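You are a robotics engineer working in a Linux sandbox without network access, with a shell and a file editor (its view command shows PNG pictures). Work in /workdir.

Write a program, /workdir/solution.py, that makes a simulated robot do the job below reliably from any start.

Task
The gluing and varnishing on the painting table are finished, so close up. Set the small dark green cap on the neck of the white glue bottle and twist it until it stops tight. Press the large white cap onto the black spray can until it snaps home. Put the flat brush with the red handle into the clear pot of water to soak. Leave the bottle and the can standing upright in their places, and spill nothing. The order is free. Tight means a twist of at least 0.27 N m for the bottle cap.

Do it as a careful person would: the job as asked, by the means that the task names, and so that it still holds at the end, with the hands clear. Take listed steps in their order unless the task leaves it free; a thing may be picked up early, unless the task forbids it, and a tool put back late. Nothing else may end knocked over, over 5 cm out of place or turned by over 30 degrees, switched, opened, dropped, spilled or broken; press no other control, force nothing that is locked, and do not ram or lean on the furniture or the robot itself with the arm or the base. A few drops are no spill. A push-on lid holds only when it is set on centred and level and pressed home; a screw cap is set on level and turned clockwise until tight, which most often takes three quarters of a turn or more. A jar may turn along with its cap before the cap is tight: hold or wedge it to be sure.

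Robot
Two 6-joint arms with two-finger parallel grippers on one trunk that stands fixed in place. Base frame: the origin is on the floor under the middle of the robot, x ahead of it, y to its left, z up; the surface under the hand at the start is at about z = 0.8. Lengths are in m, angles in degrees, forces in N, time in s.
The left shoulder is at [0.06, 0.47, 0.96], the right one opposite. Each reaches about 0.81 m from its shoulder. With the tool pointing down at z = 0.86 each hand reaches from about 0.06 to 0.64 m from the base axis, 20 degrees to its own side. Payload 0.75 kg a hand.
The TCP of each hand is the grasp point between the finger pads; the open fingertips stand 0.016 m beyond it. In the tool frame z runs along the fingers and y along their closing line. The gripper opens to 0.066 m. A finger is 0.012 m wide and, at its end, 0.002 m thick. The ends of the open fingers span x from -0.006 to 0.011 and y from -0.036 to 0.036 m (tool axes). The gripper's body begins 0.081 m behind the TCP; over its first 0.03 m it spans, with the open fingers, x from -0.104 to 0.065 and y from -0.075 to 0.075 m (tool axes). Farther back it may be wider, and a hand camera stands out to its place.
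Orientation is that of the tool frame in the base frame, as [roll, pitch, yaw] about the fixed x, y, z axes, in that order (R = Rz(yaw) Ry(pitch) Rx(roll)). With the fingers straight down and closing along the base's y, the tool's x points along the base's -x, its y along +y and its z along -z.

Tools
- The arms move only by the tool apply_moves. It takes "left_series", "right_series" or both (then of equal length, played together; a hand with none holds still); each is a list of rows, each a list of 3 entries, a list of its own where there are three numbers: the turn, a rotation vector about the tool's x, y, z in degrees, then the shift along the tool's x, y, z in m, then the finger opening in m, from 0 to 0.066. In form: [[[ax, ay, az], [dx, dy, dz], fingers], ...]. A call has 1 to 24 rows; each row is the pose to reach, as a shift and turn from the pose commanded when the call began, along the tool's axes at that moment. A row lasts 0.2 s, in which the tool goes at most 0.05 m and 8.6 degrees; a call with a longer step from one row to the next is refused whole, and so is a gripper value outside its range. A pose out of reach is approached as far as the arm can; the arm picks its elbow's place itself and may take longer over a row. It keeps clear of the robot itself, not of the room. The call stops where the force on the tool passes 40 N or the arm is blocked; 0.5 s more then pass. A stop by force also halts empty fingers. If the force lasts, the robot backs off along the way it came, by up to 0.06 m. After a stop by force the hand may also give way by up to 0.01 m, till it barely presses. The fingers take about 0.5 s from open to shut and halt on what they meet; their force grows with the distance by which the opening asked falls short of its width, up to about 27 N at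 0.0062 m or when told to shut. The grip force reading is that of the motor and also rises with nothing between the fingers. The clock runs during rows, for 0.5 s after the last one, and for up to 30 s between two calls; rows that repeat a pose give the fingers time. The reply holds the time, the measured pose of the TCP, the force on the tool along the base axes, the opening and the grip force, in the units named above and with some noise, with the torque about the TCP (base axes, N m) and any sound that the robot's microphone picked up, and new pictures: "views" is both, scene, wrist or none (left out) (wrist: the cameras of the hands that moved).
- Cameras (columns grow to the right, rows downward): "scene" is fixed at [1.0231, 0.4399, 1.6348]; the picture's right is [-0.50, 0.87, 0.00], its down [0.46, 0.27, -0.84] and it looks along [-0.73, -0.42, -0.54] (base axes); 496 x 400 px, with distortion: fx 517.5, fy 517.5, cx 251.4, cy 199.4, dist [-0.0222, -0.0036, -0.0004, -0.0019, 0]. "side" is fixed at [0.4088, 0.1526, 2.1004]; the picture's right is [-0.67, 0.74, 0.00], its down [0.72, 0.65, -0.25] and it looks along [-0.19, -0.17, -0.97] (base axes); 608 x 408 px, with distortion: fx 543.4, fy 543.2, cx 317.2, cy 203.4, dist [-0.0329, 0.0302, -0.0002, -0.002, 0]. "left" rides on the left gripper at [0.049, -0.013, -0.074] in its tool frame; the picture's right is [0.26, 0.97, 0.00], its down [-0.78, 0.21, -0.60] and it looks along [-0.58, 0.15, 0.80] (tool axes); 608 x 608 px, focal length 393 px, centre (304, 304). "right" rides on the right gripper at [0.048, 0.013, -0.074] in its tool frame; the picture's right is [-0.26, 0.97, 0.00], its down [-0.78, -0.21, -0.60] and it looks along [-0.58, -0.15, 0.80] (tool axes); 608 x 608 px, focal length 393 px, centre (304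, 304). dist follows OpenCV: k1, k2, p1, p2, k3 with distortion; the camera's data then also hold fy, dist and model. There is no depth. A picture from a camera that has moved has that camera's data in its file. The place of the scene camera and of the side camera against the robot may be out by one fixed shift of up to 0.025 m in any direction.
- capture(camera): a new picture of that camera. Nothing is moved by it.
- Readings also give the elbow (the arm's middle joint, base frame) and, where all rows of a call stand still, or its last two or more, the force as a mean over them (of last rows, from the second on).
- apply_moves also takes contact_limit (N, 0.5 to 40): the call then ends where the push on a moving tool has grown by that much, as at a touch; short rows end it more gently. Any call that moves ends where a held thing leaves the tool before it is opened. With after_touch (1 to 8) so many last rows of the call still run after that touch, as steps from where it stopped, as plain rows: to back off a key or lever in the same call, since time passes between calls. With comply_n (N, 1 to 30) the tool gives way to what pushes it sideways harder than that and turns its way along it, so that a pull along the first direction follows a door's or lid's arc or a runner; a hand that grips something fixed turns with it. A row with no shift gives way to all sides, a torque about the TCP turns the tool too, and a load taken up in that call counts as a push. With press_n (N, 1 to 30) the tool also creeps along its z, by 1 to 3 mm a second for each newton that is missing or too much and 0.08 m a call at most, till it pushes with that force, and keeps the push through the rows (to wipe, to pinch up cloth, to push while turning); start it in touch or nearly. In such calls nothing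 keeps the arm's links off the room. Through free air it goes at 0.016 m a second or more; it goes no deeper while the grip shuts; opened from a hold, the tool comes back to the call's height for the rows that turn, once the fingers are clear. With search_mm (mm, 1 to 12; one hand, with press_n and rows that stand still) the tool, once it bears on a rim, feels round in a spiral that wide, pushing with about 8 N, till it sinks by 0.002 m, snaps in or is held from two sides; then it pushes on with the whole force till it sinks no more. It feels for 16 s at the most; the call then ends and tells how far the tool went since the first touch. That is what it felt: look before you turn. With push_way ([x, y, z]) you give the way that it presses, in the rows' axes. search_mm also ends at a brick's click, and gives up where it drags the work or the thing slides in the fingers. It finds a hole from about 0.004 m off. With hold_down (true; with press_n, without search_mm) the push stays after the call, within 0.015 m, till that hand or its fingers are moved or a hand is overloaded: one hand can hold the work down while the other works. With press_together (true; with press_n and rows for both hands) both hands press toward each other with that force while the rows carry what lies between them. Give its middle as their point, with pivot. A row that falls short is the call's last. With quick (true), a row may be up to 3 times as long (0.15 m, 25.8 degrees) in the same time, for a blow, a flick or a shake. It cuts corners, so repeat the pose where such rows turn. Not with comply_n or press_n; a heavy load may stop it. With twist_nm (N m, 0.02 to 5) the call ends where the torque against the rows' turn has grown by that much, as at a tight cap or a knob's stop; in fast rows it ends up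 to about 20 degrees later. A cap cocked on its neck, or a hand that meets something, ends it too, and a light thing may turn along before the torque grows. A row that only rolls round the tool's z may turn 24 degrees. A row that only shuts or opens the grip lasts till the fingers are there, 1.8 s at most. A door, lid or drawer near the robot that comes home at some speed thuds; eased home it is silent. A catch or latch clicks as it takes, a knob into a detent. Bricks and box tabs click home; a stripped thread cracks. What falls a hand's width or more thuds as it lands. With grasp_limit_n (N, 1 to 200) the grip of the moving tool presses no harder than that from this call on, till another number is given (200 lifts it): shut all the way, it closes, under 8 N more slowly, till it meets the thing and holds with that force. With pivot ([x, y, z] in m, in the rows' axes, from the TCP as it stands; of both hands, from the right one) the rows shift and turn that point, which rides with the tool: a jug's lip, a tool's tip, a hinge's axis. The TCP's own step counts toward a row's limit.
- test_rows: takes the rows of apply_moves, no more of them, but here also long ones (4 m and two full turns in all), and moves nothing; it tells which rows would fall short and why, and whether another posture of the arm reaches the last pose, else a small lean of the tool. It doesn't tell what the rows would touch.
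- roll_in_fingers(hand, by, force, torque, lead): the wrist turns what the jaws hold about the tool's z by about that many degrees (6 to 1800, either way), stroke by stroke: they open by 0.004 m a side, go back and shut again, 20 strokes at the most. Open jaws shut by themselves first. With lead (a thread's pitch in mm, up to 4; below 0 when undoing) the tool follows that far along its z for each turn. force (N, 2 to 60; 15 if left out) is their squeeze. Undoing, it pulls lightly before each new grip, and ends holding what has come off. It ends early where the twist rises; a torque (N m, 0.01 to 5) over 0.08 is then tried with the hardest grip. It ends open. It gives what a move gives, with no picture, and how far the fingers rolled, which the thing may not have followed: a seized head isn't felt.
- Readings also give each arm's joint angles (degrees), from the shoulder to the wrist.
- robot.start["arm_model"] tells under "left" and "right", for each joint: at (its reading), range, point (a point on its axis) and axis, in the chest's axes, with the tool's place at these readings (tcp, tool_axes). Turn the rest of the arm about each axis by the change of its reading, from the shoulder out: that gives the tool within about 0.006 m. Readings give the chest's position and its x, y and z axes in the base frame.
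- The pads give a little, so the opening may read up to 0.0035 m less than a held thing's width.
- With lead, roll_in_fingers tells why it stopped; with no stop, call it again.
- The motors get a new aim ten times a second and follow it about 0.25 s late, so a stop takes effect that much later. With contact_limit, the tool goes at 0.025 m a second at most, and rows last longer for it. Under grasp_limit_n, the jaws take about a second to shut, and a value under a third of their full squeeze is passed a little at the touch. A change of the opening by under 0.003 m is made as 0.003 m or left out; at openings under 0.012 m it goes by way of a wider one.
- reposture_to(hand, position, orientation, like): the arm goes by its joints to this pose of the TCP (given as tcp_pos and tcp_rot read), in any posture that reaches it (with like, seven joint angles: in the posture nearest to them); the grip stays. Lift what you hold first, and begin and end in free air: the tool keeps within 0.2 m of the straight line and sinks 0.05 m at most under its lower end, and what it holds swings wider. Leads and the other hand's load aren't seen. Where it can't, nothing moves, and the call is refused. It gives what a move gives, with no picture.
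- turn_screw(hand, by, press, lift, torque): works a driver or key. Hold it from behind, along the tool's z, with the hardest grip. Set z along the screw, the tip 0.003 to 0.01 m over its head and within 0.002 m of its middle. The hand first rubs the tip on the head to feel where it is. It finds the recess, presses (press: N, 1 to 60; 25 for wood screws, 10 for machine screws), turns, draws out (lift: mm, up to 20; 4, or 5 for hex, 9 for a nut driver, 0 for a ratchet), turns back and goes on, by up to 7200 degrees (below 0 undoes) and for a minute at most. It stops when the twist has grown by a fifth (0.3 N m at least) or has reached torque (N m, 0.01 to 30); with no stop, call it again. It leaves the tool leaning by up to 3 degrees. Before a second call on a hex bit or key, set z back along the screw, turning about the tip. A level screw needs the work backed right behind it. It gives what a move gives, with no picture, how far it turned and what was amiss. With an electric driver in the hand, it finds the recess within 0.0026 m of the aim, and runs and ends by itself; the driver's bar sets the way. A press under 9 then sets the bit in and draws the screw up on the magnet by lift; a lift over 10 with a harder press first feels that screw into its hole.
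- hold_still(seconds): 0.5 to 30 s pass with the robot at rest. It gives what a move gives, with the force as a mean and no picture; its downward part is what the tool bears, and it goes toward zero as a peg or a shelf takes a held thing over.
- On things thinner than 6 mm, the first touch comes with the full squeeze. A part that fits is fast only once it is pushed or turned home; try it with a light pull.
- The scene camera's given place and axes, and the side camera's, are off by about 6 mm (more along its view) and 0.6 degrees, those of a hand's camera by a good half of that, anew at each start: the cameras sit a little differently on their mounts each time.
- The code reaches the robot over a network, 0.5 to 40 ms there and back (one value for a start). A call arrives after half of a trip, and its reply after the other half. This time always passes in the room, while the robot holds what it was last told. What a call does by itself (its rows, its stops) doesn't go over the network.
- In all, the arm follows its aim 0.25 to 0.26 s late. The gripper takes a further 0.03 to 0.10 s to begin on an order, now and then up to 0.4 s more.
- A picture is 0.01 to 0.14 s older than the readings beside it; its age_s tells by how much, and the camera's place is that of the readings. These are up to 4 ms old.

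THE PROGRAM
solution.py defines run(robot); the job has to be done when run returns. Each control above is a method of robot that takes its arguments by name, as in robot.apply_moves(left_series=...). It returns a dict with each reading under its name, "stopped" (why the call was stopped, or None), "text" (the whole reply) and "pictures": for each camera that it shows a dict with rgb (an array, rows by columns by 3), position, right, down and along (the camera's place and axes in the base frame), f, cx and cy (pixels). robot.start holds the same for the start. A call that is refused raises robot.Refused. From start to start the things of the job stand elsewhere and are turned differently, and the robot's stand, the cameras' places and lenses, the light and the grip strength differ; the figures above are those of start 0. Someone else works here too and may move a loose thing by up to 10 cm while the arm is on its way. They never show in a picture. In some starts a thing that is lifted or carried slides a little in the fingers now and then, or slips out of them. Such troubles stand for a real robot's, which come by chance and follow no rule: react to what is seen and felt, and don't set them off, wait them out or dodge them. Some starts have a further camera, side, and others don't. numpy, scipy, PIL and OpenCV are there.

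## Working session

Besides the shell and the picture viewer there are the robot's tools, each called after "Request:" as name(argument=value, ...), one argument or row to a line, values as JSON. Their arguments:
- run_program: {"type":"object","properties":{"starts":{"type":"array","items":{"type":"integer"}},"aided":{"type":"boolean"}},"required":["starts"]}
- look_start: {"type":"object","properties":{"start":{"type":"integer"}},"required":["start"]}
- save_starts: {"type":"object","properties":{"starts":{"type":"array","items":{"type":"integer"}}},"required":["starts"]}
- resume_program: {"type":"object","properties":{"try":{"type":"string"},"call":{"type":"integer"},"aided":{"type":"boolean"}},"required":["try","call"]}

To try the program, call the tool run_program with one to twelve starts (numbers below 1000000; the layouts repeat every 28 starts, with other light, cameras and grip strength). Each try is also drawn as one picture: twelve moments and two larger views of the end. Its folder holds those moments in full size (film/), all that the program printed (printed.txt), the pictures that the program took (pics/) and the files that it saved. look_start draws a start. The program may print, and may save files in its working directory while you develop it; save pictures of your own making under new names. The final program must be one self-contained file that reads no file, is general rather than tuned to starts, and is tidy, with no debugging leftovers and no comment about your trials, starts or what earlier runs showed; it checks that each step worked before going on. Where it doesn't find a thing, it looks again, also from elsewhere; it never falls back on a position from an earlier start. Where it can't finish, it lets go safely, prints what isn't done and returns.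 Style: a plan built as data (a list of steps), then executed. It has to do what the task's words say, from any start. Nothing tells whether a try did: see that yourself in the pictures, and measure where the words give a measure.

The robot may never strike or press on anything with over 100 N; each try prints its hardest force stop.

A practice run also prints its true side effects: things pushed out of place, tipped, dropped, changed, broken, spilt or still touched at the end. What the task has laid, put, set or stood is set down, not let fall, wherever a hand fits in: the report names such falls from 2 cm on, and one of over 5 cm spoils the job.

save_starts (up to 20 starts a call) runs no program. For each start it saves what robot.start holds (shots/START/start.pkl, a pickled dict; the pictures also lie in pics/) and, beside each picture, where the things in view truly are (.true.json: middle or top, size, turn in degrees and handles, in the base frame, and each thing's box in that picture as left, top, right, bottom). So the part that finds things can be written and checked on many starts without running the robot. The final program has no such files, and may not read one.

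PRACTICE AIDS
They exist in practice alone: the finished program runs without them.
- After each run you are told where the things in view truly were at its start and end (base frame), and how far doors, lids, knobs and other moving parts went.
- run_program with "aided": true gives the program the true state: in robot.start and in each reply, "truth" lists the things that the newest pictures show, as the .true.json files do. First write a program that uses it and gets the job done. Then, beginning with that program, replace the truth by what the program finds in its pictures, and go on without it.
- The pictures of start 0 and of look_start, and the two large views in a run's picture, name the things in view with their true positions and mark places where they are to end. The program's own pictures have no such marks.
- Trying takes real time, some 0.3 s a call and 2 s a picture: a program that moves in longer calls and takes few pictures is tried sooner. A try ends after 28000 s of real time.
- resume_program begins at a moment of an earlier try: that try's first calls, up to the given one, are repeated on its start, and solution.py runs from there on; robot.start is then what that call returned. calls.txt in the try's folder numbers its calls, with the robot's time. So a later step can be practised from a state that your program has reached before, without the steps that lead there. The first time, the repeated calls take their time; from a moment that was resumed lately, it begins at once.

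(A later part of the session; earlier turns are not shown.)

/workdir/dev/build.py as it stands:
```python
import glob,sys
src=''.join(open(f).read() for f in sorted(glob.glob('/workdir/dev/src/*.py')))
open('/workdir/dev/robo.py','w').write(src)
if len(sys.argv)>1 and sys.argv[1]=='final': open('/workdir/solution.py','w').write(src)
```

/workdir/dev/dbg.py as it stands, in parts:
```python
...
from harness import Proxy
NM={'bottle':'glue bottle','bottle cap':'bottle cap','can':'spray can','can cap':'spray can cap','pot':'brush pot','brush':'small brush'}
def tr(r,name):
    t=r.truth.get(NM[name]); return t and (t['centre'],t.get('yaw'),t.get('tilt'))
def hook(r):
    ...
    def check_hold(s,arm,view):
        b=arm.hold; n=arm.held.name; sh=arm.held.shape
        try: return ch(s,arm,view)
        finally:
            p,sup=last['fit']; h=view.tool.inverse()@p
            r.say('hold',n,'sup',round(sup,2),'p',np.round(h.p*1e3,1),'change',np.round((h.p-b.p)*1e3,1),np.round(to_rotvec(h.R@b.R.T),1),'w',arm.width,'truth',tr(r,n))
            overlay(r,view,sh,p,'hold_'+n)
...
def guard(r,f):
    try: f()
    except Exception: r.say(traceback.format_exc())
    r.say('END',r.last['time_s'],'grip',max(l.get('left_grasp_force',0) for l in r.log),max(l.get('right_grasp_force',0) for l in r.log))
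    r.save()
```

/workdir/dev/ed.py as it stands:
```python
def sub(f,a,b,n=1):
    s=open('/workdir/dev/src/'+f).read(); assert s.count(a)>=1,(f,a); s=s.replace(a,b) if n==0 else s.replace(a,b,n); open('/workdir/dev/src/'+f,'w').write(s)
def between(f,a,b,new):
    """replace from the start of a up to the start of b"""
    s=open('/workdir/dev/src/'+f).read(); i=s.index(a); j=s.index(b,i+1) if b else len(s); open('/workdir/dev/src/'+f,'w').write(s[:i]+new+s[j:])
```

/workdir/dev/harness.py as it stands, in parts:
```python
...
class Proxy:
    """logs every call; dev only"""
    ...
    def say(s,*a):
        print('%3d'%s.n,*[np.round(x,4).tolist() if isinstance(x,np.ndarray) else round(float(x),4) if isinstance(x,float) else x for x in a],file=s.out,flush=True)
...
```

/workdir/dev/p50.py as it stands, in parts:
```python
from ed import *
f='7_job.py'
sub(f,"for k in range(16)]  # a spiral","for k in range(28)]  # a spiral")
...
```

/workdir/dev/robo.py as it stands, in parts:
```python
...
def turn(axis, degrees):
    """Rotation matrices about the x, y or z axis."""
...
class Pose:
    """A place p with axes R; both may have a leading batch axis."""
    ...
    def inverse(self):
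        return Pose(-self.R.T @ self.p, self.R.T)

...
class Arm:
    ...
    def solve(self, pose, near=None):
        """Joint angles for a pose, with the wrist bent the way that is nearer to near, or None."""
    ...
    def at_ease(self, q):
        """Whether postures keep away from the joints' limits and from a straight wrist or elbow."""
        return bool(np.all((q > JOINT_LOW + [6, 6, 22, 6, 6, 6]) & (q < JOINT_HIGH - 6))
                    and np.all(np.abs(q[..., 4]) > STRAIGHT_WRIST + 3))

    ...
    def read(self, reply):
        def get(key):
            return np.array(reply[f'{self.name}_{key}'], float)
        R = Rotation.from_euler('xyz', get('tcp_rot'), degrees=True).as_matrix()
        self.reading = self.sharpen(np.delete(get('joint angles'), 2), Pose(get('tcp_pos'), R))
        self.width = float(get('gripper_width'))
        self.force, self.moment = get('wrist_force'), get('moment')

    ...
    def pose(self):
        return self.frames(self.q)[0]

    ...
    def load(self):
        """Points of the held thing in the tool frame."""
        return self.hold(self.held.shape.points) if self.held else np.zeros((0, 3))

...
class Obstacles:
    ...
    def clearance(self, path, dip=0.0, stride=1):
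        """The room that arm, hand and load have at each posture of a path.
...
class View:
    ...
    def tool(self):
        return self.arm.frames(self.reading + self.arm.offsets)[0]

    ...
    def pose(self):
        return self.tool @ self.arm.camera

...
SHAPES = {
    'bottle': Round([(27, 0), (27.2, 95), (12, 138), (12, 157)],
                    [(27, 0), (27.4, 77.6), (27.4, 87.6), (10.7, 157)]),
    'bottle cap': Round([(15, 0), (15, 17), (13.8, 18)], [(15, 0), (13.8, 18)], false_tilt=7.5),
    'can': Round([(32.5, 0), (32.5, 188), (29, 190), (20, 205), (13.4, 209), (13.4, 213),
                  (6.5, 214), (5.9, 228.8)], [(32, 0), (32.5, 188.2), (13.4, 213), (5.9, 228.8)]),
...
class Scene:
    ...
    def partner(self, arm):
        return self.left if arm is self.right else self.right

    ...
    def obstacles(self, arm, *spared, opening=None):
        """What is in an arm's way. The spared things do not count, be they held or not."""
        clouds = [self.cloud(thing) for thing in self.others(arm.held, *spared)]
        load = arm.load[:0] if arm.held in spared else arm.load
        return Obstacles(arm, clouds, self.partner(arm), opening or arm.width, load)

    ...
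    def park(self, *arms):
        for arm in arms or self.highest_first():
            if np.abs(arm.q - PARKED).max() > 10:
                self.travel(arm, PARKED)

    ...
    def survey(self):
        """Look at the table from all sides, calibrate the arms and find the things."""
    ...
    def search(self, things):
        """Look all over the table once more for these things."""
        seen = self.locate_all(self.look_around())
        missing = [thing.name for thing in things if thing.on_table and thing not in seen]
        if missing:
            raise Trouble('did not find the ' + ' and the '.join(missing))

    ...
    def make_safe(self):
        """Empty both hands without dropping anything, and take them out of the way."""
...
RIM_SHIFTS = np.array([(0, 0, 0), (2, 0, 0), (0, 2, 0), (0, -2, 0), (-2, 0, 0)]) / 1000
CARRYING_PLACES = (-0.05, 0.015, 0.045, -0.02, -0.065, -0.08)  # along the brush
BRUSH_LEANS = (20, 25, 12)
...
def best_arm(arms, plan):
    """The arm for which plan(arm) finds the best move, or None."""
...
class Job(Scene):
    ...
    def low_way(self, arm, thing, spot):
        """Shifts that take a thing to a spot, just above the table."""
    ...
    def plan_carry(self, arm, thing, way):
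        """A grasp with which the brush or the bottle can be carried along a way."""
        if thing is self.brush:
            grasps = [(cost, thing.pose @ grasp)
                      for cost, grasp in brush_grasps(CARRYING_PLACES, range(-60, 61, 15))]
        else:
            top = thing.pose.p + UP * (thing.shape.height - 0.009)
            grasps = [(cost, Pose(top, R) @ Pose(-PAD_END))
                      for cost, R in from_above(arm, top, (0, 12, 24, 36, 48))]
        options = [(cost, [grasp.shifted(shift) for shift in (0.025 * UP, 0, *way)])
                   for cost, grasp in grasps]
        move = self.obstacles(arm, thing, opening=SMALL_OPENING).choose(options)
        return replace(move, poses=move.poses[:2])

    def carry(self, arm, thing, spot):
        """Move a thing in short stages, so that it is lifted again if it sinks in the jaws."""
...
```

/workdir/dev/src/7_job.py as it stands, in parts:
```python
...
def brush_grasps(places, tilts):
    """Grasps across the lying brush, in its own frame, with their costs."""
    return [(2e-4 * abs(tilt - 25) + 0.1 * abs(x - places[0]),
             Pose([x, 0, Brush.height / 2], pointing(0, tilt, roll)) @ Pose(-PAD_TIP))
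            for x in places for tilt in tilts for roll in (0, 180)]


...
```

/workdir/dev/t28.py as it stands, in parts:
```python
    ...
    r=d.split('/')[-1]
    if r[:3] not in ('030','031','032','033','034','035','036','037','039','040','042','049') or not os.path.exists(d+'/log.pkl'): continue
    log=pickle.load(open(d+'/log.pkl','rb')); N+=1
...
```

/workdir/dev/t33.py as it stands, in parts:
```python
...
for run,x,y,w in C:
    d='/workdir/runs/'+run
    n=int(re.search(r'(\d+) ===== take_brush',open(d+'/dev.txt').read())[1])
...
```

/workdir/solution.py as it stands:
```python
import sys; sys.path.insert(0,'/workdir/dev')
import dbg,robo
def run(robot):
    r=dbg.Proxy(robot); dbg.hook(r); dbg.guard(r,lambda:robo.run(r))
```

View /workdir/dev/t33.png

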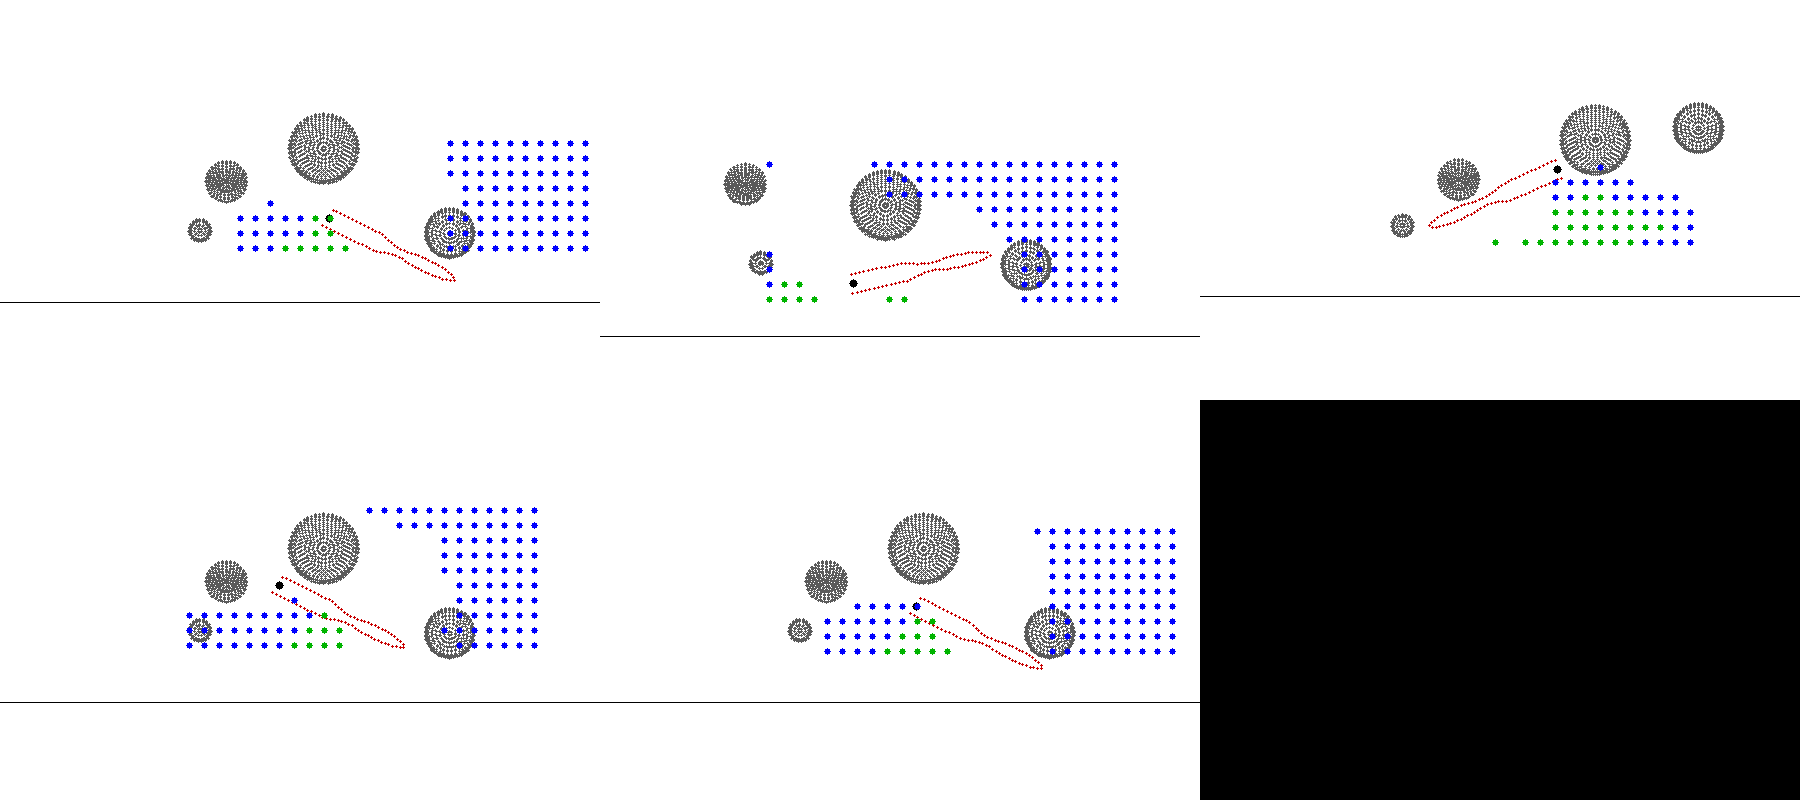

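```bash
cd /workdir/dev; export OMP_NUM_THREADS=1; cat > t34.py <<'EOF'
from dbg import *
import glob,re
R={'glue bottle':.0272,'spray can':.0325,'brush pot':.0465,'bottle cap':.015}
for r in '033_start47 033_start66 033_start70 034_start86 034_start90 034_start93 036_start109 036_start111 036_start61 036_start64 037_start123 037_start127 039_start136 039_start150 040_start135 040_start141 040_start142 040_start145 040_start146 049_start160 049_start164 049_start166'.split():
    log=pickle.load(open('/workdir/runs/'+r+'/log.pkl','rb')); S={}; prev=None; ev=None
    for l in log:
        for t in l.get('truth') or []: S[t['name']]=t
        b=S.get('small brush')
        if b and prev and b['centre'][2]<.808 and prev['centre'][2]<.808 and np.linalg.norm(np.subtract(b['centre'],prev['centre']))>.02: ev=(l['n'],ev[1] if ev else prev)
        if ev and l['n']==ev[0]+3: break
        prev=b
    c=Pose([*b['centre'][:2],.8],turn('z',b['yaw']))(SHAPES['brush'].points)
    print(r,np.round(np.subtract(b['centre'],ev[1]['centre'])[:2]*1e3),round(b['yaw']-ev[1]['yaw']),'xmin %.3f'%c[:,0].min(),{k.split()[-1]:round(1e3*(np.linalg.norm(c[:,:2]-S[k]['centre'][:2],axis=1).min()-v)) for k,v in R.items()})
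EOF
python t34.py
```

```text
033_start47 [ 26. -61.] 0 xmin 0.312 {'bottle': 113, 'can': 17, 'pot': 72, 'cap': 153}
033_start66 [21. 85.] 0 xmin 0.278 {'bottle': 172, 'can': 146, 'pot': 22, 'cap': 158}
033_start70 [-49.  60.] -4 xmin 0.211 {'bottle': 131, 'can': 116, 'pot': 109, 'cap': 35}
034_start86 [ 14. -77.] 1 xmin 0.292 {'bottle': 163, 'can': 148, 'pot': 36, 'cap': 105}
034_start90 [-1. 93.] -2 xmin 0.219 {'bottle': 169, 'can': 154, 'pot': 45, 'cap': 56}
034_start93 [29. 90.] 0 xmin 0.347 {'bottle': 126, 'can': 158, 'pot': 48, 'cap': 80}
036_start109 [ 4. 80.] 5 xmin 0.254 {'bottle': 91, 'can': 165, 'pot': 43, 'cap': 31}
036_start111 [ 3. 75.] 1 xmin 0.232 {'bottle': 172, 'can': 181, 'pot': 48, 'cap': 51}
036_start61 [ 9. 68.] 0 xmin 0.271 {'bottle': 86, 'can': 252, 'pot': 107, 'cap': 24}
036_start64 [-34.  94.] 2 xmin 0.247 {'bottle': 49, 'can': 161, 'pot': 97, 'cap': 78}
037_start123 [-34. -88.] 0 xmin 0.214 {'bottle': 280, 'can': 128, 'pot': 112, 'cap': 266}
037_start127 [  4. -84.] 0 xmin 0.236 {'bottle': 281, 'can': 100, 'pot': 74, 'cap': 236}
039_start136 [ -6. -69.] 0 xmin 0.249 {'bottle': 185, 'can': 185, 'pot': 45, 'cap': 97}
039_start150 [ 13. -77.] 3 xmin 0.274 {'bottle': 314, 'can': 116, 'pot': 159, 'cap': 320}
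040_start135 [ 34. -86.] -1 xmin 0.266 {'bottle': 181, 'can': 69, 'pot': 76, 'cap': 242}
040_start141 [-72.  -4.] -3 xmin 0.217 {'bottle': 179, 'can': 166, 'pot': 114, 'cap': 94}
040_start142 [ 12. -71.] -2 xmin 0.290 {'bottle': 174, 'can': 143, 'pot': 25, 'cap': 121}
040_start145 [20. 58.] -356 xmin 0.283 {'bottle': 92, 'can': 237, 'pot': 101, 'cap': 36}
040_start146 [11. 84.] -3 xmin 0.233 {'bottle': 160, 'can': 142, 'pot': 33, 'cap': 48}
049_start160 [ 57. -83.] 5 xmin 0.316 {'bottle': 285, 'can': 29, 'pot': 75, 'cap': 287}
049_start164 [ 23. -53.] 2 xmin 0.275 {'bottle': 155, 'can': 173, 'pot': 15, 'cap': 69}
049_start166 [ 38. -62.] 0 xmin 0.275 {'bottle': 68, 'can': 151, 'pot': 38, 'cap': 36}
```

```bash
cd /workdir/dev; export OMP_NUM_THREADS=1; python - <<'EOF'
from ed import *
sub('7_job.py',"CARRYING_PLACES = (-0.05, 0.015, 0.045, -0.02, -0.065, -0.08)","CARRYING_PLACES = (-0.05, -0.08, -0.065, -0.02, 0.015, 0.035, 0.055)")
sub('7_job.py',"range(-60, 61, 15)","range(-45, 46, 15)")
s=open('dbg.py').read()
s=s.replace("""        try: return ch(s,arm,view)
        finally:
            p,sup=last['fit']; h=view.tool.inverse()@p
""","""        fits=[]; tk=robo.track
        def track(*a): fits.append(tk(*a)); return fits[-1]
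        robo.track=track
        try: return ch(s,arm,view)
        finally:
            robo.track=tk; h=arm.hold; p=view.tool@h
            sup=max(f[1] for f in fits if h is b or np.linalg.norm(f[0].p-p.p)<1e-6)
""")
open('dbg.py','w').write(s)
EOF
python build.py; cat > e6.py <<'EOF'
import sys; sys.path.insert(0,'/workdir/dev')
import dbg,robo
from robo import *
def go(r):
    J=Job(r); J.survey(); b=J.brush; home=b.pose.p.copy(); bg=robo.brush_grasps; k=0
    for place,tilt in [(-.08,30),(-.08,-30),(-.08,45),(.055,45),(.055,-45),(-.02,-45),(-.08,0),(.035,-15),(-.065,45)]:
        robo.brush_grasps=lambda p,t:bg((place,),(tilt,))
        for sh in [(0,.05,0),(0,-.05,0),(-.02,.02,0)] if np.linalg.norm((b.pose.p-home)[:2])<.02 else [(0,0,0)]:
            spot=home+sh; arm=best_arm(J.arms,lambda a:J.plan_carry(a,b,J.low_way(a,b,spot)))
            if arm: break
        r.say('#### grasp',place,tilt,arm and arm.name)
        if not arm: continue
        try: J.park(J.partner(arm)); J.carry(arm,b,spot); r.say('#### done',spot,dbg.tr(r,'brush'))
        except Trouble as e:
            r.say('!!!!!',repr(e)); J.make_safe(); J.search([b])
def run(robot):
    r=dbg.Proxy(robot); dbg.hook(r); dbg.guard(r,lambda:go(r))
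EOF
cp e6.py ../solution.py
```

```text
(no output)
```

Request:
run_program(
  starts=[159,165,163],
  aided=true,
)

```text
start 159: the program ran to its end; ended at 63 s after 33 calls; force stops 0; side effects: none; picture: runs/050_start159/film.png
truly, at the start (base frame, m): glue bottle middle [0.484, 0.021, 0.878], turned -132.0 degrees; spray can middle [0.387, -0.221, 0.905], turned 23.0 degrees; small brush middle [0.313, -0.068, 0.805], turned -99.0 degrees; brush pot middle [0.472, -0.097, 0.86], turned -148.0 degrees; spray nozzle middle [0.387, -0.221, 1.022], slid to -0.0 (shut 0.0, open 0.003); bottle cap middle [0.39, 0.13, 0.809], turned -90.0 degrees; spray can cap middle [0.41, -0.31, 0.827], turned -90.0 degrees
truly, at the end (base frame, m): glue bottle middle [0.484, 0.021, 0.878], turned -132.0 degrees; spray can middle [0.387, -0.221, 0.905], turned 23.0 degrees; small brush middle [0.313, -0.068, 0.805], turned -99.0 degrees; brush pot middle [0.472, -0.097, 0.86], turned -148.0 degrees; spray nozzle middle [0.387, -0.221, 1.022], slid to -0.0 (shut 0.0, open 0.003); spray can cap middle [0.41, -0.31, 0.827], turned -90.0 degrees; bottle cap middle [0.39, 0.13, 0.809], turned -90.0 degrees
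truly, parts that move: spray nozzle slides from 0 (shut) to 3 (open) mm: -0 at the start, -0 to -0 on the way, -0 at the end

start 165: the program ran to its end; ended at 309 s after 150 calls; force stops 0; side effects: none; picture: runs/050_start165/film.png
truly, at the start (base frame, m): glue bottle middle [0.419, 0.208, 0.878], turned -30.0 degrees; spray can middle [0.381, -0.153, 0.905], turned 68.0 degrees; small brush middle [0.314, 0.046, 0.805], turned -53.0 degrees; brush pot middle [0.454, 0.002, 0.86], turned -98.0 degrees; spray nozzle middle [0.381, -0.153, 1.022], slid to -0.0 (shut 0.0, open 0.003); bottle cap middle [0.34, 0.18, 0.809], turned -90.0 degrees; spray can cap middle [0.36, -0.26, 0.827], turned -90.0 degrees
truly, at the end (base frame, m): glue bottle middle [0.419, 0.208, 0.878], turned -30.0 degrees; spray can middle [0.381, -0.153, 0.905], turned 68.0 degrees; small brush middle [0.343, -0.079, 0.805], turned -121.0 degrees; brush pot middle [0.454, 0.002, 0.86], turned -98.0 degrees; spray nozzle middle [0.381, -0.153, 1.022], slid to -0.0 (shut 0.0, open 0.003); spray can cap middle [0.36, -0.26, 0.827], turned -90.0 degrees; bottle cap middle [0.34, 0.18, 0.809], turned -90.0 degrees
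truly, parts that move: spray nozzle slides from 0 (shut) to 3 (open) mm: -0 at the start, -0 to -0 on the way, -0 at the end

start 163: the program ran to its end; ended at 130 s after 72 calls; force stops 0; side effects: none; picture: runs/050_start163/film.png
truly, at the start (base frame, m): glue bottle middle [0.43, 0.081, 0.878], turned 84.0 degrees; spray can middle [0.466, -0.232, 0.905], turned -168.0 degrees; small brush middle [0.286, -0.073, 0.805], turned 118.0 degrees; brush pot middle [0.441, -0.108, 0.86], turned -152.0 degrees; spray nozzle middle [0.466, -0.232, 1.022], slid to -0.0 (shut 0.0, open 0.003); bottle cap middle [0.34, 0.18, 0.809], turned -90.0 degrees; spray can cap middle [0.36, -0.26, 0.827], turned -90.0 degrees
truly, at the end (base frame, m): glue bottle middle [0.43, 0.081, 0.878], turned 84.0 degrees; spray can middle [0.466, -0.232, 0.905], turned -168.0 degrees; small brush middle [0.288, -0.024, 0.805], turned 119.0 degrees; brush pot middle [0.441, -0.108, 0.86], turned -152.0 degrees; spray can cap middle [0.36, -0.26, 0.827], turned -90.0 degrees; spray nozzle middle [0.466, -0.232, 1.022], slid to -0.0 (shut 0.0, open 0.003); bottle cap middle [0.34, 0.18, 0.809], turned -90.0 degrees
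truly, parts that move: spray nozzle slides from 0 (shut) to 3 (open) mm: -0 at the start, -0 to -0 on the way, -0 at the end
```

```bash
cd /workdir/dev; for s in 159 165 163; do echo "== $s"; grep -v "LOCATE [cpb][aoo]\|reach\|jaws" /workdir/runs/050_start$s/dev.txt | cut -c1-170 | tail -n +2 | head -60; done
```

```text
== 159
 33 #### grasp -0.08 30 None
 33 #### grasp -0.08 -30 None
 33 #### grasp -0.08 45 None
 33 #### grasp 0.055 45 None
 33 #### grasp 0.055 -45 None
 33 #### grasp -0.02 -45 None
 33 #### grasp -0.08 0 None
 33 #### grasp 0.035 -15 None
 33 #### grasp -0.065 45 None
 33 END 63.4 grip 0.2 0.1
== 165
 33 #### grasp -0.08 30 None
 33 #### grasp -0.08 -30 left
 36 locate brush 1 True sup 0.49 p [0.3191, 0.046, 0.8008] moved [-1.0, -1.2, -0.2] err [5.1, 0.0]
 40 locate brush 1 True sup 0.7 p [0.3185, 0.0459, 0.8001] moved [-0.6, -0.1, -0.7] err [4.5, -0.1]
 49 hold brush sup 0.46 p [-69.3, -2.8, -29.5] change [0.4, -0.3, -5.9] [-0.6, 1.3, 0.8] w 0.0126 truth ([0.312, 0.045, 0.813], -55.0, 3)
 52 hold brush sup 0.5 p [-69.3, -2.8, -29.4] change [-0.0, -0.0, 0.2] [-0.0, 0.0, 0.1] w 0.0126 truth ([0.313, 0.048, 0.808], -54.0, 2)
 54    >> apply_moves ['stopped in row 1 (left hand): the held thing left the tool; the commanded pose is now the measured one']
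 54 !!!!! Trouble('stopped in row 1 (left hand): the held thing left the tool; the commanded pose is now the measured one')
 54 ===== make_safe 115.8
 94 LOCATE brush 14 True sup 0.5 p [0.321, 0.0631, 0.8023] moved [2.5, 17.2, 2.3] err [7.0, 2.1]
 94 #### grasp -0.08 45 left
 97 reposture left [47.0, -9.0, 120.0, -41.0, 13.0, 25.0] -> [45.0, 0.0, 139.0, -59.0, -13.0, 43.0] err [0.2, -0.1, 0.4, -1.0, 0.2, 1.1] dt 1.2
 99 locate brush 1 True sup 0.61 p [0.3184, 0.0638, 0.801] moved [-2.5, 0.7, -1.3] err [4.4, 2.8]
102 locate brush 1 True sup 0.58 p [0.3185, 0.0649, 0.8027] moved [0.1, 1.0, 1.6] err [4.5, 3.9]
109 ===== make_safe 227.9
113 reposture left [45.0, -4.0, 148.0, -60.0, -15.0, 45.0] -> [42.0, -11.0, 139.0, -52.0, 13.0, 47.0] err [0.1, 0.1, -0.0, 1.5, 0.2, -1.5] dt 1.2
150 LOCATE brush 14 True sup 0.55 p [0.3522, -0.0772, 0.801] moved [33.7, -142.1, -1.6] err [9.2, 1.8]
150 #### grasp 0.055 45 None
150 #### grasp 0.055 -45 None
150 #### grasp -0.02 -45 None
150 #### grasp -0.08 0 None
150 #### grasp 0.035 -15 None
150 #### grasp -0.065 45 None
150 END 308.5 grip 33.2 0.2
== 163
 33 #### grasp -0.08 30 None
 33 #### grasp -0.08 -30 right
 37 locate brush 1 True sup 0.68 p [0.289, -0.0728, 0.7998] moved [-0.3, -0.9, -0.5] err [3.0, 0.2]
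 41 locate brush 1 True sup 0.78 p [0.2889, -0.0724, 0.7994] moved [-0.1, 0.4, -0.3] err [2.9, 0.6]
 51 hold brush sup 0.82 p [-71.2, 1.3, -21.5] change [-2.2, 1.3, 1.5] [0.6, 0.0, -0.8] w 0.013 truth ([0.285, -0.074, 0.811], 119.0, 5)
 53 hold brush sup 0.86 p [-72.1, 1.4, -19.3] change [-1.0, 0.1, 2.3] [0.2, 3.5, 0.1] w 0.013 truth ([0.287, -0.076, 0.812], 118.0, 6)
 57 hold brush sup 0.82 p [-74.2, 1.1, -15.3] change [-2.1, -0.2, 4.0] [0.1, 3.2, 0.3] w 0.0128 truth ([0.288, -0.061, 0.81], 118.0, 5)
 60 hold brush sup 0.78 p [-75.7, 1.0, -10.1] change [-1.5, -0.1, 5.2] [0.3, 5.5, 0.3] w 0.0126 truth ([0.287, -0.036, 0.81], 118.0, 6)
 64 hold brush sup 0.76 p [-77.4, 0.7, -3.9] change [-1.7, -0.3, 6.3] [0.1, 5.1, 0.3] w 0.0124 truth ([0.288, -0.022, 0.81], 118.0, 6)
 65 hold brush sup 0.79 p [-77.7, 0.7, -3.4] change [-0.3, -0.0, 0.4] [0.2, 0.0, 0.1] w 0.0124 truth ([0.289, -0.023, 0.81], 118.0, 6)
 72 locate brush 1 True sup 0.71 p [0.2903, -0.0225, 0.7995] moved [1.0, -0.6, 0.1] err [2.3, 1.5]
 72 #### done [0.2892, -0.0219, 0.8003] ([0.288, -0.024, 0.805], 119.0, 0)
 72 #### grasp -0.08 45 None
 72 #### grasp 0.055 45 None
 72 #### grasp 0.055 -45 None
 72 #### grasp -0.02 -45 None
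 72 #### grasp -0.08 0 None
 72 #### grasp 0.035 -15 None
 72 #### grasp -0.065 45 None
 72 END 129.7 grip 0.2 33.5
```

```bash
cd /workdir/dev; sed -n '/^ 94 ####/,/^113/p' /workdir/runs/050_start165/dev.txt | cut -c1-200; python - <<'EOF'
import pickle
log=pickle.load(open('/workdir/runs/050_start165/log.pkl','rb'))
for l in log:
    if 100<=l['n']<=116: print(l['n'],l['call'],l.get('left_tcp_pos'),l.get('left_gripper_width'),l.get('left_wrist_force'),[(t['centre'],t['yaw'],t['tilt']) for t in l.get('truth') or [] if t['name']=='small brush'])
EOF
ls /workdir/runs/050_start159/
```

```text
 94 #### grasp -0.08 45 left
 97 reposture left [47.0, -9.0, 120.0, -41.0, 13.0, 25.0] -> [45.0, 0.0, 139.0, -59.0, -13.0, 43.0] err [0.2, -0.1, 0.4, -1.0, 0.2, 1.1] dt 1.2
 99 locate brush 1 True sup 0.61 p [0.3184, 0.0638, 0.801] moved [-2.5, 0.7, -1.3] err [4.4, 2.8]
101 reach left [0.2851, 0.1436, 0.8404] calls 2 err [1.7, -0.1, 0.1] [0.2, 0.1, 0.3] q [49.0, 11.0, 141.0, -42.0, -20.0, 27.0]
102 locate brush 1 True sup 0.58 p [0.3185, 0.0649, 0.8027] moved [0.1, 1.0, 1.6] err [4.5, 3.9]
106 reach left [0.2848, 0.1445, 0.842] calls 4 err [0.7, -0.1, -0.1] [-0.1, 0.4, 0.3] q [49.0, 10.0, 141.0, -42.0, -19.0, 27.0]
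108 reach left [0.2848, 0.1445, 0.817] calls 2 err [-0.8, 0.9, 0.0] [-0.2, -0.3, -0.0] q [49.0, 16.0, 141.0, -32.0, -24.0, 17.0]
109 jaws left 0.0 -> 0.0 at [0.2864, 0.1445, 0.8172]
109 !!!!! Trouble('the jaws missed the brush')
109 ===== make_safe 227.9
110 jaws left 0.048 -> 0.0481 at [0.2836, 0.1436, 0.8172]
111 reach left [0.2691, 0.1839, 0.859] calls 1 err [0.6, 0.3, 0.4] [0.1, 0.2, -0.3] q [46.0, 2.0, 149.0, -48.0, -20.0, 31.0]
113 reposture left [45.0, -4.0, 148.0, -60.0, -15.0, 45.0] -> [42.0, -11.0, 139.0, -52.0, 13.0, 47.0] err [0.1, 0.1, -0.0, 1.5, 0.2, -1.5] dt 1.2
100 apply_moves [0.2673, 0.1454, 0.8322] 0.0483 [-5.8, 6.8, 7.6] [([0.314, 0.061, 0.805], -68.0, 0)]
101 apply_moves [0.2685, 0.142, 0.8349] 0.0483 [1.3, 2.5, -7.9] [([0.314, 0.061, 0.805], -68.0, 0)]
102 capture None None None [([0.314, 0.061, 0.805], -68.0, 0)]
103 apply_moves [0.2678, 0.1418, 0.8359] 0.0483 [5.3, -2.4, -11.5] [([0.314, 0.061, 0.805], -68.0, 0)]
104 apply_moves [0.2692, 0.1411, 0.8384] 0.0483 [4.6, -7.2, -9.8] [([0.314, 0.061, 0.805], -68.0, 0)]
105 apply_moves [0.2696, 0.1414, 0.8385] 0.0483 [8.0, -8.8, -9.6] [([0.314, 0.061, 0.805], -68.0, 0)]
106 apply_moves [0.2687, 0.1423, 0.8374] 0.0483 [3.9, -3.2, -8.8] [([0.314, 0.061, 0.805], -68.0, 0)]
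107 apply_moves [0.2687, 0.1403, 0.8151] 0.0483 [1.1, -3.1, 8.2] [([0.314, 0.061, 0.805], -68.0, 0)]
108 apply_moves [0.2688, 0.141, 0.8139] 0.0483 [1.2, -0.6, 5.7] [([0.314, 0.061, 0.805], -68.0, 0)]
109 apply_moves [0.2693, 0.1411, 0.8136] 0.0 [1.6, -1.7, 7.3] [([0.343, -0.079, 0.805], -121.0, 0)]
110 apply_moves [0.2664, 0.1404, 0.8136] 0.0481 [-1.2, -1.8, 6.9] [([0.343, -0.079, 0.805], -121.0, 0)]
111 apply_moves [0.2542, 0.1819, 0.8538] 0.0485 [8.0, -8.6, -10.2] [([0.343, -0.079, 0.805], -121.0, 0)]
112 apply_moves [0.2635, 0.1868, 0.876] 0.0485 [2.3, -0.4, -8.2] [([0.343, -0.079, 0.805], -121.0, 0)]
113 reposture_to [0.3537, 0.2417, 0.9329] 0.0485 [2.3, -0.7, -6.7] [([0.343, -0.079, 0.805], -121.0, 0)]
114 apply_moves [0.2762, 0.3575, 1.1529] 0.0485 [-8.0, 3.5, -10.2] [([0.343, -0.079, 0.805], -121.0, 0)]
115 apply_moves [0.3237, 0.1278, 1.1901] 0.0485 [-7.2, 16.6, -13.8] [([0.343, -0.079, 0.805], -121.0, 0)]
116 apply_moves [0.3203, 0.1131, 1.1903] 0.0485 [-6.6, 15.1, -10.6] [([0.343, -0.079, 0.805], -121.0, 0)]
calls.txt
dev.txt
film
film.png
log.pkl
pics
printed.txt
solution.py
```

```bash
cd /workdir/dev; export OMP_NUM_THREADS=1; python - <<'EOF'
from ed import *
sub('7_job.py',"(-0.05, -0.08, -0.065, -0.02, 0.015, 0.035, 0.055)","(-0.05, -0.065, -0.02, 0.015, 0.035, 0.055)")
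EOF
python build.py; cat > t35.py <<'EOF'
from dbg import *
import re
for run in ('049_start159','049_start163'):
    d='/workdir/runs/'+run
    n=int(re.search(r'(\d+) ===== take_brush',open(d+'/dev.txt').read())[1])
    J=pickle.load(open(d+'/ck_%03d.pkl'%n,'rb'))[0]; b=J.brush
    for a in J.arms:
        O=J.obstacles(a,b,opening=.048)
        for x in (-.05,.035):
            o=[]
            for t in range(-45,46,15):
                for c,g in brush_grasps((x,),(t,)):
                    q=a.solve(b.pose@g)
                    o.append('%d:'%t+('-' if q is None else 'e%s'%np.round(q[[2,4,5]]).astype(int).tolist() if not a.at_ease(q) else '%.0f'%(1e3*O.clearance([q],.03)[0])))
            print(run,a.name,x,*o)
EOF
python t35.py
```

```text
049_start159 left -0.05 -45:- -45:- -30:- -30:- -15:e[34, 95, -34] -15:e[37, 94, 146] 0:30 0:30 15:29 15:29 30:29 30:19 45:18 45:-5
049_start159 left 0.035 -45:- -45:- -30:- -30:- -15:- -15:- 0:- 0:- 15:30 15:30 30:30 30:29 45:19 45:-4
049_start159 right -0.05 -45:-1 -45:21 -30:28 -30:29 -15:29 -15:29 0:e[70, 67, 159] 0:30 15:e[45, 93, 161] 15:29 30:- 30:- 45:- 45:-
049_start159 right 0.035 -45:0 -45:2 -30:6 -30:6 -15:28 -15:29 0:31 0:31 15:e[80, 76, 160] 15:30 30:e[63, 96, 161] 30:29 45:e[40, 118, 159] 45:-
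049_start163 left -0.05 -45:e[84, 9, -141] -45:e[83, 10, 36] -30:- -30:29 -15:- -15:e[39, 66, 7] 0:- 0:- 15:- 15:- 30:- 30:- 45:- 45:-
049_start163 left 0.035 -45:e[108, -8, 132] -45:e[107, -7, -54] -30:e[96, 21, -163] -30:22 -15:- -15:30 0:- 0:31 15:- 15:- 30:- 30:- 45:- 45:-
049_start163 right -0.05 -45:-2 -45:20 -30:27 -30:29 -15:26 -15:25 0:9 0:9 15:2 15:1 30:1 30:2 45:1 45:-2
049_start163 right 0.035 -45:e[46, 106, -42] -45:e[48, 105, 138] -30:14 -30:22 -15:30 -15:30 0:31 0:31 15:30 15:30 30:29 30:29 45:19 45:-2
```

```bash
cd /workdir/dev; head -8 /workdir/runs/050_start159/dev.txt | cut -c1-170; cat > t36.py <<'EOF'
from dbg import *
import re
d='/workdir/runs/049_start159'
n=int(re.search(r'(\d+) ===== take_can_cap',open(d+'/dev.txt').read())[1])
J=pickle.load(open(d+'/ck_%03d.pkl'%n,'rb'))[0]; b=J.brush; bg=brush_grasps
for place,tilt in [(.035,-15),(.055,45),(-.065,45),(-.02,-45)]:
  robo.brush_grasps=lambda p,t:bg((place,),(tilt,))
  for a in J.arms:
    for sh in [(0,.05,0),(0,-.05,0),(-.02,.02,0)]:
        try: print(place,tilt,a.name,sh,J.plan_carry(a,b,J.low_way(a,b,b.pose.p+sh)).room)
        except Trouble as e: print(place,tilt,a.name,sh,e)
EOF
python t36.py
```

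```text
 33 LOCATE bottle 16 True sup 0.57 p [0.4799, 0.0251, 0.8003] moved None err [-4.1, 4.1]
 33 LOCATE bottle cap 16 True sup 0.69 p [0.3846, 0.1323, 0.8] moved None err [-5.4, 2.3]
 33 LOCATE can 16 True sup 0.46 p [0.385, -0.2156, 0.8003] moved None err [-2.0, 5.4]
 33 LOCATE can cap 16 True sup 0.59 p [0.4089, -0.3054, 0.8008] moved None err [-1.1, 4.6]
 33 LOCATE pot 16 False sup 0.0 p None moved None err None
 33 LOCATE brush 16 True sup 0.52 p [0.3114, -0.0638, 0.801] moved None err [-1.6, 4.2]
 33 #### grasp -0.08 30 None
 33 #### grasp -0.08 -30 None
0.035 -15 left (0, 0.05, 0) the left hand has no room to work
0.035 -15 left (0, -0.05, 0) the left hand has no room to work
0.035 -15 left (-0.02, 0.02, 0) there is no clear way for the brush
0.035 -15 right (0, 0.05, 0) 0.030177288468878655
0.035 -15 right (0, -0.05, 0) the right hand has no room to work
0.035 -15 right (-0.02, 0.02, 0) there is no clear way for the brush
0.055 45 left (0, 0.05, 0) 0.01970253488692908
0.055 45 left (0, -0.05, 0) 0.01970253488692919
0.055 45 left (-0.02, 0.02, 0) there is no clear way for the brush
0.055 45 right (0, 0.05, 0) the right hand has no room to work
0.055 45 right (0, -0.05, 0) the right hand has no room to work
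0.055 45 right (-0.02, 0.02, 0) there is no clear way for the brush
-0.065 45 left (0, 0.05, 0) 0.011078287608643501
-0.065 45 left (0, -0.05, 0) 0.01815240737522883
-0.065 45 left (-0.02, 0.02, 0) there is no clear way for the brush
-0.065 45 right (0, 0.05, 0) the right hand has no room to work
-0.065 45 right (0, -0.05, 0) the right hand has no room to work
-0.065 45 right (-0.02, 0.02, 0) there is no clear way for the brush
-0.02 -45 left (0, 0.05, 0) the left hand has no room to work
-0.02 -45 left (0, -0.05, 0) the left hand has no room to work
-0.02 -45 left (-0.02, 0.02, 0) there is no clear way for the brush
-0.02 -45 right (0, 0.05, 0) 0.021327821956820703
-0.02 -45 right (0, -0.05, 0) the right hand has no room to work
-0.02 -45 right (-0.02, 0.02, 0) there is no clear way for the brush
```

```bash
cd /workdir/dev; grep -h "LOCATE pot" /workdir/runs/049*/dev.txt /workdir/runs/050*/dev.txt | awk '$4==16{printf "%s ",$7}'; echo; cat > e6.py <<'EOF'
import sys; sys.path.insert(0,'/workdir/dev')
import dbg,robo
from robo import *
def go(r):
    J=Job(r); J.survey(); b=J.brush; home=b.pose.p.copy(); bg=robo.brush_grasps; k=0
    if not J.pot.pose: J.search([J.pot])
    for place,tilt in [(.055,45),(.055,-45),(-.02,-45),(-.02,30),(.035,-15),(-.065,45),(-.065,-30),(.015,45)]:
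        robo.brush_grasps=lambda p,t:bg((place,),(tilt,))
        s=1 if b.pose.p[1]<home[1]+.01 else -1
        for sh in [(0,.06*s,0),(0,.03*s,0),(0,-.04*s,0)]:
            spot=b.pose.p+sh; arm=best_arm(J.arms,lambda a:J.plan_carry(a,b,J.low_way(a,b,spot)))
            if arm: break
        r.say('#### grasp',place,tilt,arm and arm.name)
        if not arm: continue
        try: J.carry(arm,b,spot); r.say('#### done',spot,dbg.tr(r,'brush')); J.park()
        except Trouble as e:
            r.say('!!!!!',repr(e)); J.make_safe(); J.search([b])
def run(robot):
    r=dbg.Proxy(robot); dbg.hook(r); dbg.guard(r,lambda:go(r))
EOF
cp e6.py ../solution.py
```

```text
0.53 0.59 0.43 0.51 0.47 0.54 0.53 0.59 0.44 0.54 0.59 0.56 0.0 0.53 0.45 
```

Request:
run_program(
  starts=[159,165,163],
  aided=true,
)

```text
start 159: the program ran to its end; ended at 565 s after 349 calls; force stops 0; side effects: none; picture: runs/051_start159/film.png
truly, at the start (base frame, m): glue bottle middle [0.484, 0.021, 0.878], turned -132.0 degrees; spray can middle [0.387, -0.221, 0.905], turned 23.0 degrees; small brush middle [0.313, -0.068, 0.805], turned -99.0 degrees; brush pot middle [0.472, -0.097, 0.86], turned -148.0 degrees; spray nozzle middle [0.387, -0.221, 1.022], slid to -0.0 (shut 0.0, open 0.003); bottle cap middle [0.39, 0.13, 0.809], turned -90.0 degrees; spray can cap middle [0.41, -0.31, 0.827], turned -90.0 degrees
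truly, at the end (base frame, m): glue bottle middle [0.484, 0.021, 0.878], turned -132.0 degrees; spray can middle [0.387, -0.221, 0.905], turned 23.0 degrees; small brush middle [0.322, -0.066, 0.805], turned -100.0 degrees; brush pot middle [0.472, -0.097, 0.86], turned -148.0 degrees; spray nozzle middle [0.387, -0.221, 1.022], slid to -0.0 (shut 0.0, open 0.003); spray can cap middle [0.41, -0.31, 0.827], turned -90.0 degrees; bottle cap middle [0.39, 0.13, 0.809], turned -90.0 degrees
truly, parts that move: spray nozzle slides from 0 (shut) to 3 (open) mm: -0 at the start, -0 to -0 on the way, -0 at the end

start 165: the program ran to its end; ended at 136 s after 72 calls; force stops 0; side effects: none; picture: runs/051_start165/film.png
truly, at the start (base frame, m): glue bottle middle [0.419, 0.208, 0.878], turned -30.0 degrees; spray can middle [0.381, -0.153, 0.905], turned 68.0 degrees; small brush middle [0.314, 0.046, 0.805], turned -53.0 degrees; brush pot middle [0.454, 0.002, 0.86], turned -98.0 degrees; spray nozzle middle [0.381, -0.153, 1.022], slid to -0.0 (shut 0.0, open 0.003); bottle cap middle [0.34, 0.18, 0.809], turned -90.0 degrees; spray can cap middle [0.36, -0.26, 0.827], turned -90.0 degrees
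truly, at the end (base frame, m): glue bottle middle [0.419, 0.208, 0.878], turned -30.0 degrees; spray can middle [0.381, -0.153, 0.905], turned 68.0 degrees; small brush middle [0.315, 0.11, 0.805], turned -53.0 degrees; brush pot middle [0.454, 0.002, 0.86], turned -98.0 degrees; spray nozzle middle [0.381, -0.153, 1.022], slid to -0.0 (shut 0.0, open 0.003); spray can cap middle [0.36, -0.26, 0.827], turned -90.0 degrees; bottle cap middle [0.34, 0.18, 0.809], turned -90.0 degrees
truly, parts that move: spray nozzle slides from 0 (shut) to 3 (open) mm: -0 at the start, -0 to -0 on the way, -0 at the end

start 163: the program ran to its end; ended at 283 s after 187 calls; force stops 0; side effects: none; picture: runs/051_start163/film.png
truly, at the start (base frame, m): glue bottle middle [0.43, 0.081, 0.878], turned 84.0 degrees; spray can middle [0.466, -0.232, 0.905], turned -168.0 degrees; small brush middle [0.286, -0.073, 0.805], turned 118.0 degrees; brush pot middle [0.441, -0.108, 0.86], turned -152.0 degrees; spray nozzle middle [0.466, -0.232, 1.022], slid to -0.0 (shut 0.0, open 0.003); bottle cap middle [0.34, 0.18, 0.809], turned -90.0 degrees; spray can cap middle [0.36, -0.26, 0.827], turned -90.0 degrees
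truly, at the end (base frame, m): glue bottle middle [0.43, 0.081, 0.878], turned 84.0 degrees; spray can middle [0.466, -0.232, 0.905], turned -168.0 degrees; small brush middle [0.29, -0.088, 0.805], turned 119.0 degrees; brush pot middle [0.441, -0.108, 0.86], turned -152.0 degrees; spray nozzle middle [0.466, -0.232, 1.022], slid to -0.0 (shut 0.0, open 0.003); spray can cap middle [0.36, -0.26, 0.827], turned -90.0 degrees; bottle cap middle [0.34, 0.18, 0.809], turned -90.0 degrees
truly, parts that move: spray nozzle slides from 0 (shut) to 3 (open) mm: -0 at the start, -0 to -0 on the way, -0 at the end
```

```bash
cd /workdir/dev; for s in 159 165 163; do echo "== $s"; grep "####\|!!!\|>>\|hold" /workdir/runs/051_start$s/dev.txt | awk '/hold/{printf " %s/%s",$5,$NF; next}{print ""; printf "%s",$0}' | cut -c1-190; echo; done
```

```text
== 159

 33 #### grasp 0.055 45 left
 75 !!!!! Trouble('could not make sure where the brush is')
113 #### grasp 0.055 -45 None
113 #### grasp -0.02 -45 right 0.68/2) 0.68/1) 0.72/1) 0.76/1) 0.74/1) 0.76/1)
150 #### done [0.312, -0.0026, 0.7992] ([0.317, -0.003, 0.805], -99.0, 0)
152 #### grasp -0.02 30 left 0.87/1) 0.87/2) 0.87/2) 0.87/2) 0.9/2) 0.9/2)
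190 #### done [0.3134, -0.0576, 0.8028] ([0.315, -0.063, 0.805], -100.0, 0)
192 #### grasp 0.035 -15 right 0.75/0) 0.75/0) 0.75/0) 0.72/0) 0.78/0) 0.75/0)
227 #### done [0.3136, -0.0011, 0.804] ([0.317, -0.005, 0.805], -100.0, 0)
229 #### grasp -0.065 45 left 0.7/1) 0.71/1) 0.76/1) 0.76/1) 0.78/1) 0.78/1)
268 #### done [0.3153, -0.0595, 0.8013] ([0.32, -0.07, 0.805], -100.0, 0)
270 #### grasp -0.065 -30 right 0.89/1) 0.86/1) 0.89/0) 0.86/1) 0.85/0) 0.87/0)
308 #### done [0.3178, -0.0072, 0.8032] ([0.321, -0.011, 0.805], -100.0, 0)
310 #### grasp 0.015 45 left 0.62/0) 0.63/1) 0.61/1) 0.6/1) 0.64/1) 0.65/1)
347 #### done [0.3191, -0.0638, 0.802] ([0.322, -0.066, 0.805], -100.0, 0)

== 165

 33 #### grasp 0.055 45 None
 33 #### grasp 0.055 -45 None
 33 #### grasp -0.02 -45 None
 33 #### grasp -0.02 30 None
 33 #### grasp 0.035 -15 None
 33 #### grasp -0.065 45 None
 33 #### grasp -0.065 -30 left 0.73/1) 0.78/1) 0.72/3) 0.77/2) 0.81/2) 0.78/2)
 71 #### done [0.319, 0.1072, 0.8025] ([0.315, 0.11, 0.805], -53.0, 0)
 72 #### grasp 0.015 45 None

== 163

 33 #### grasp 0.055 45 right 0.74/0) 0.75/1) 0.83/2) 0.75/1) 0.77/2) 0.8/2)
 69 #### done [0.2896, -0.012, 0.8003] ([0.289, -0.009, 0.805], 119.0, 0)
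 71 #### grasp 0.055 -45 None
 71 #### grasp -0.02 -45 None
 71 #### grasp -0.02 30 right 0.79/0) 0.79/1) 0.77/1) 0.77/2) 0.76/1) 0.76/1)
106 #### done [0.2907, 0.0344, 0.7984] ([0.29, 0.038, 0.805], 119.0, 0)
108 #### grasp 0.035 -15 left 0.73/1) 0.73/1) 0.76/1) 0.74/1) 0.74/1) 0.75/1)
146 #### done [0.2908, -0.02, 0.7986] ([0.287, -0.02, 0.805], 119.0, 0)
148 #### grasp -0.065 45 None
148 #### grasp -0.065 -30 left 0.66/0) 0.92/1) 0.95/1) 0.95/1) 0.93/1) 0.94/1)
185 #### done [0.2899, -0.0786, 0.8025] ([0.29, -0.088, 0.805], 119.0, 0)
187 #### grasp 0.015 45 None
```

```bash
cd /workdir/dev; sed -n '/^ 33 #### grasp 0.055 45/,/^113/p' /workdir/runs/051_start159/dev.txt | cut -c1-170 | head -20; head -6 /workdir/runs/051_start159/dev.txt | cut -c1-120; for t in "bottle" "bottle cap" "can" "can cap" "pot" "brush"; do echo -n "$t: "; cat /workdir/runs/0{36,37,39,40,42,49}*/dev.txt | grep "LOCATE $t 1[46] " | sed 's/.*sup //' | awk '{print $1}' | sort -n | head -14 | tr '\n' ' '; echo; done
```

```text
 33 #### grasp 0.055 45 left
 34 jaws left 0.048 -> 0.0481 at [0.2644, 0.3539, 1.161]
 37 locate brush 1 False sup 0.42 p [0.3116, -0.0706, 0.8005] moved [-0.6, -8.1, 0.0] err [-1.4, -2.6]
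 72 LOCATE bottle 14 True sup 0.57 p [0.4816, 0.0252, 0.8] moved [0.4, 0.2, 0.1] err [-2.4, 4.2]
 72 LOCATE bottle cap 14 True sup 0.63 p [0.3857, 0.1326, 0.8005] moved [-0.3, 0.4, 0.8] err [-4.3, 2.6]
 72 LOCATE can 14 True sup 0.42 p [0.385, -0.2156, 0.8002] moved [-0.4, -0.2, -0.0] err [-2.0, 5.4]
 72 LOCATE can cap 14 True sup 0.81 p [0.4092, -0.3052, 0.8011] moved [0.4, 0.7, 0.3] err [-0.8, 4.8]
 72 LOCATE pot 14 True sup 0.45 p [0.4703, -0.0922, 0.8011] moved [0.5, 0.4, 0.0] err [-1.7, 4.8]
 72 LOCATE brush 14 True sup 0.49 p [0.3118, -0.0628, 0.801] moved [-0.4, -0.2, 0.6] err [-1.2, 5.2]
 75 locate brush 1 False sup 0.41 p [0.3124, -0.0723, 0.8002] moved [0.7, -9.6, -0.7] err [-0.6, -4.3]
 75 !!!!! Trouble('could not make sure where the brush is')
 75 ===== make_safe 189.8
113 LOCATE bottle 14 True sup 0.59 p [0.4815, 0.0252, 0.8002] moved [-0.1, -0.0, 0.2] err [-2.5, 4.2]
 33 LOCATE bottle 16 True sup 0.57 p [0.4813, 0.025, 0.7999] moved None err [-2.7, 4.0]
 33 LOCATE bottle cap 16 True sup 0.71 p [0.386, 0.1323, 0.7997] moved None err [-4.0, 2.3]
 33 LOCATE can 16 True sup 0.49 p [0.3854, -0.2154, 0.8002] moved None err [-1.6, 5.6]
 33 LOCATE can cap 16 True sup 0.59 p [0.4088, -0.3059, 0.8008] moved None err [-1.2, 4.1]
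 33 LOCATE pot 16 True sup 0.43 p [0.4698, -0.0926, 0.8011] moved None err [-2.2, 4.4]
 33 LOCATE brush 16 True sup 0.52 p [0.3122, -0.0625, 0.8004] moved None err [-0.8, 5.5]
bottle: 0.44 0.48 0.5 0.5 0.56 0.56 0.56 0.57 0.58 0.58 0.59 0.59 0.59 0.59 
bottle cap: 0.12 0.13 0.14 0.15 0.15 0.15 0.16 0.16 0.18 0.18 0.22 0.26 0.32 0.37 
can: 0.09 0.13 0.13 0.13 0.13 0.16 0.32 0.34 0.35 0.39 0.4 0.4 0.43 0.44 
can cap: 0.13 0.18 0.19 0.19 0.19 0.19 0.21 0.31 0.31 0.32 0.37 0.43 0.58 0.62 
pot: 0.36 0.43 0.44 0.44 0.44 0.45 0.45 0.46 0.46 0.46 0.46 0.46 0.47 0.47 
brush: 0.14 0.15 0.16 0.21 0.21 0.32 0.34 0.35 0.35 0.36 0.37 0.38 0.38 0.48 
```

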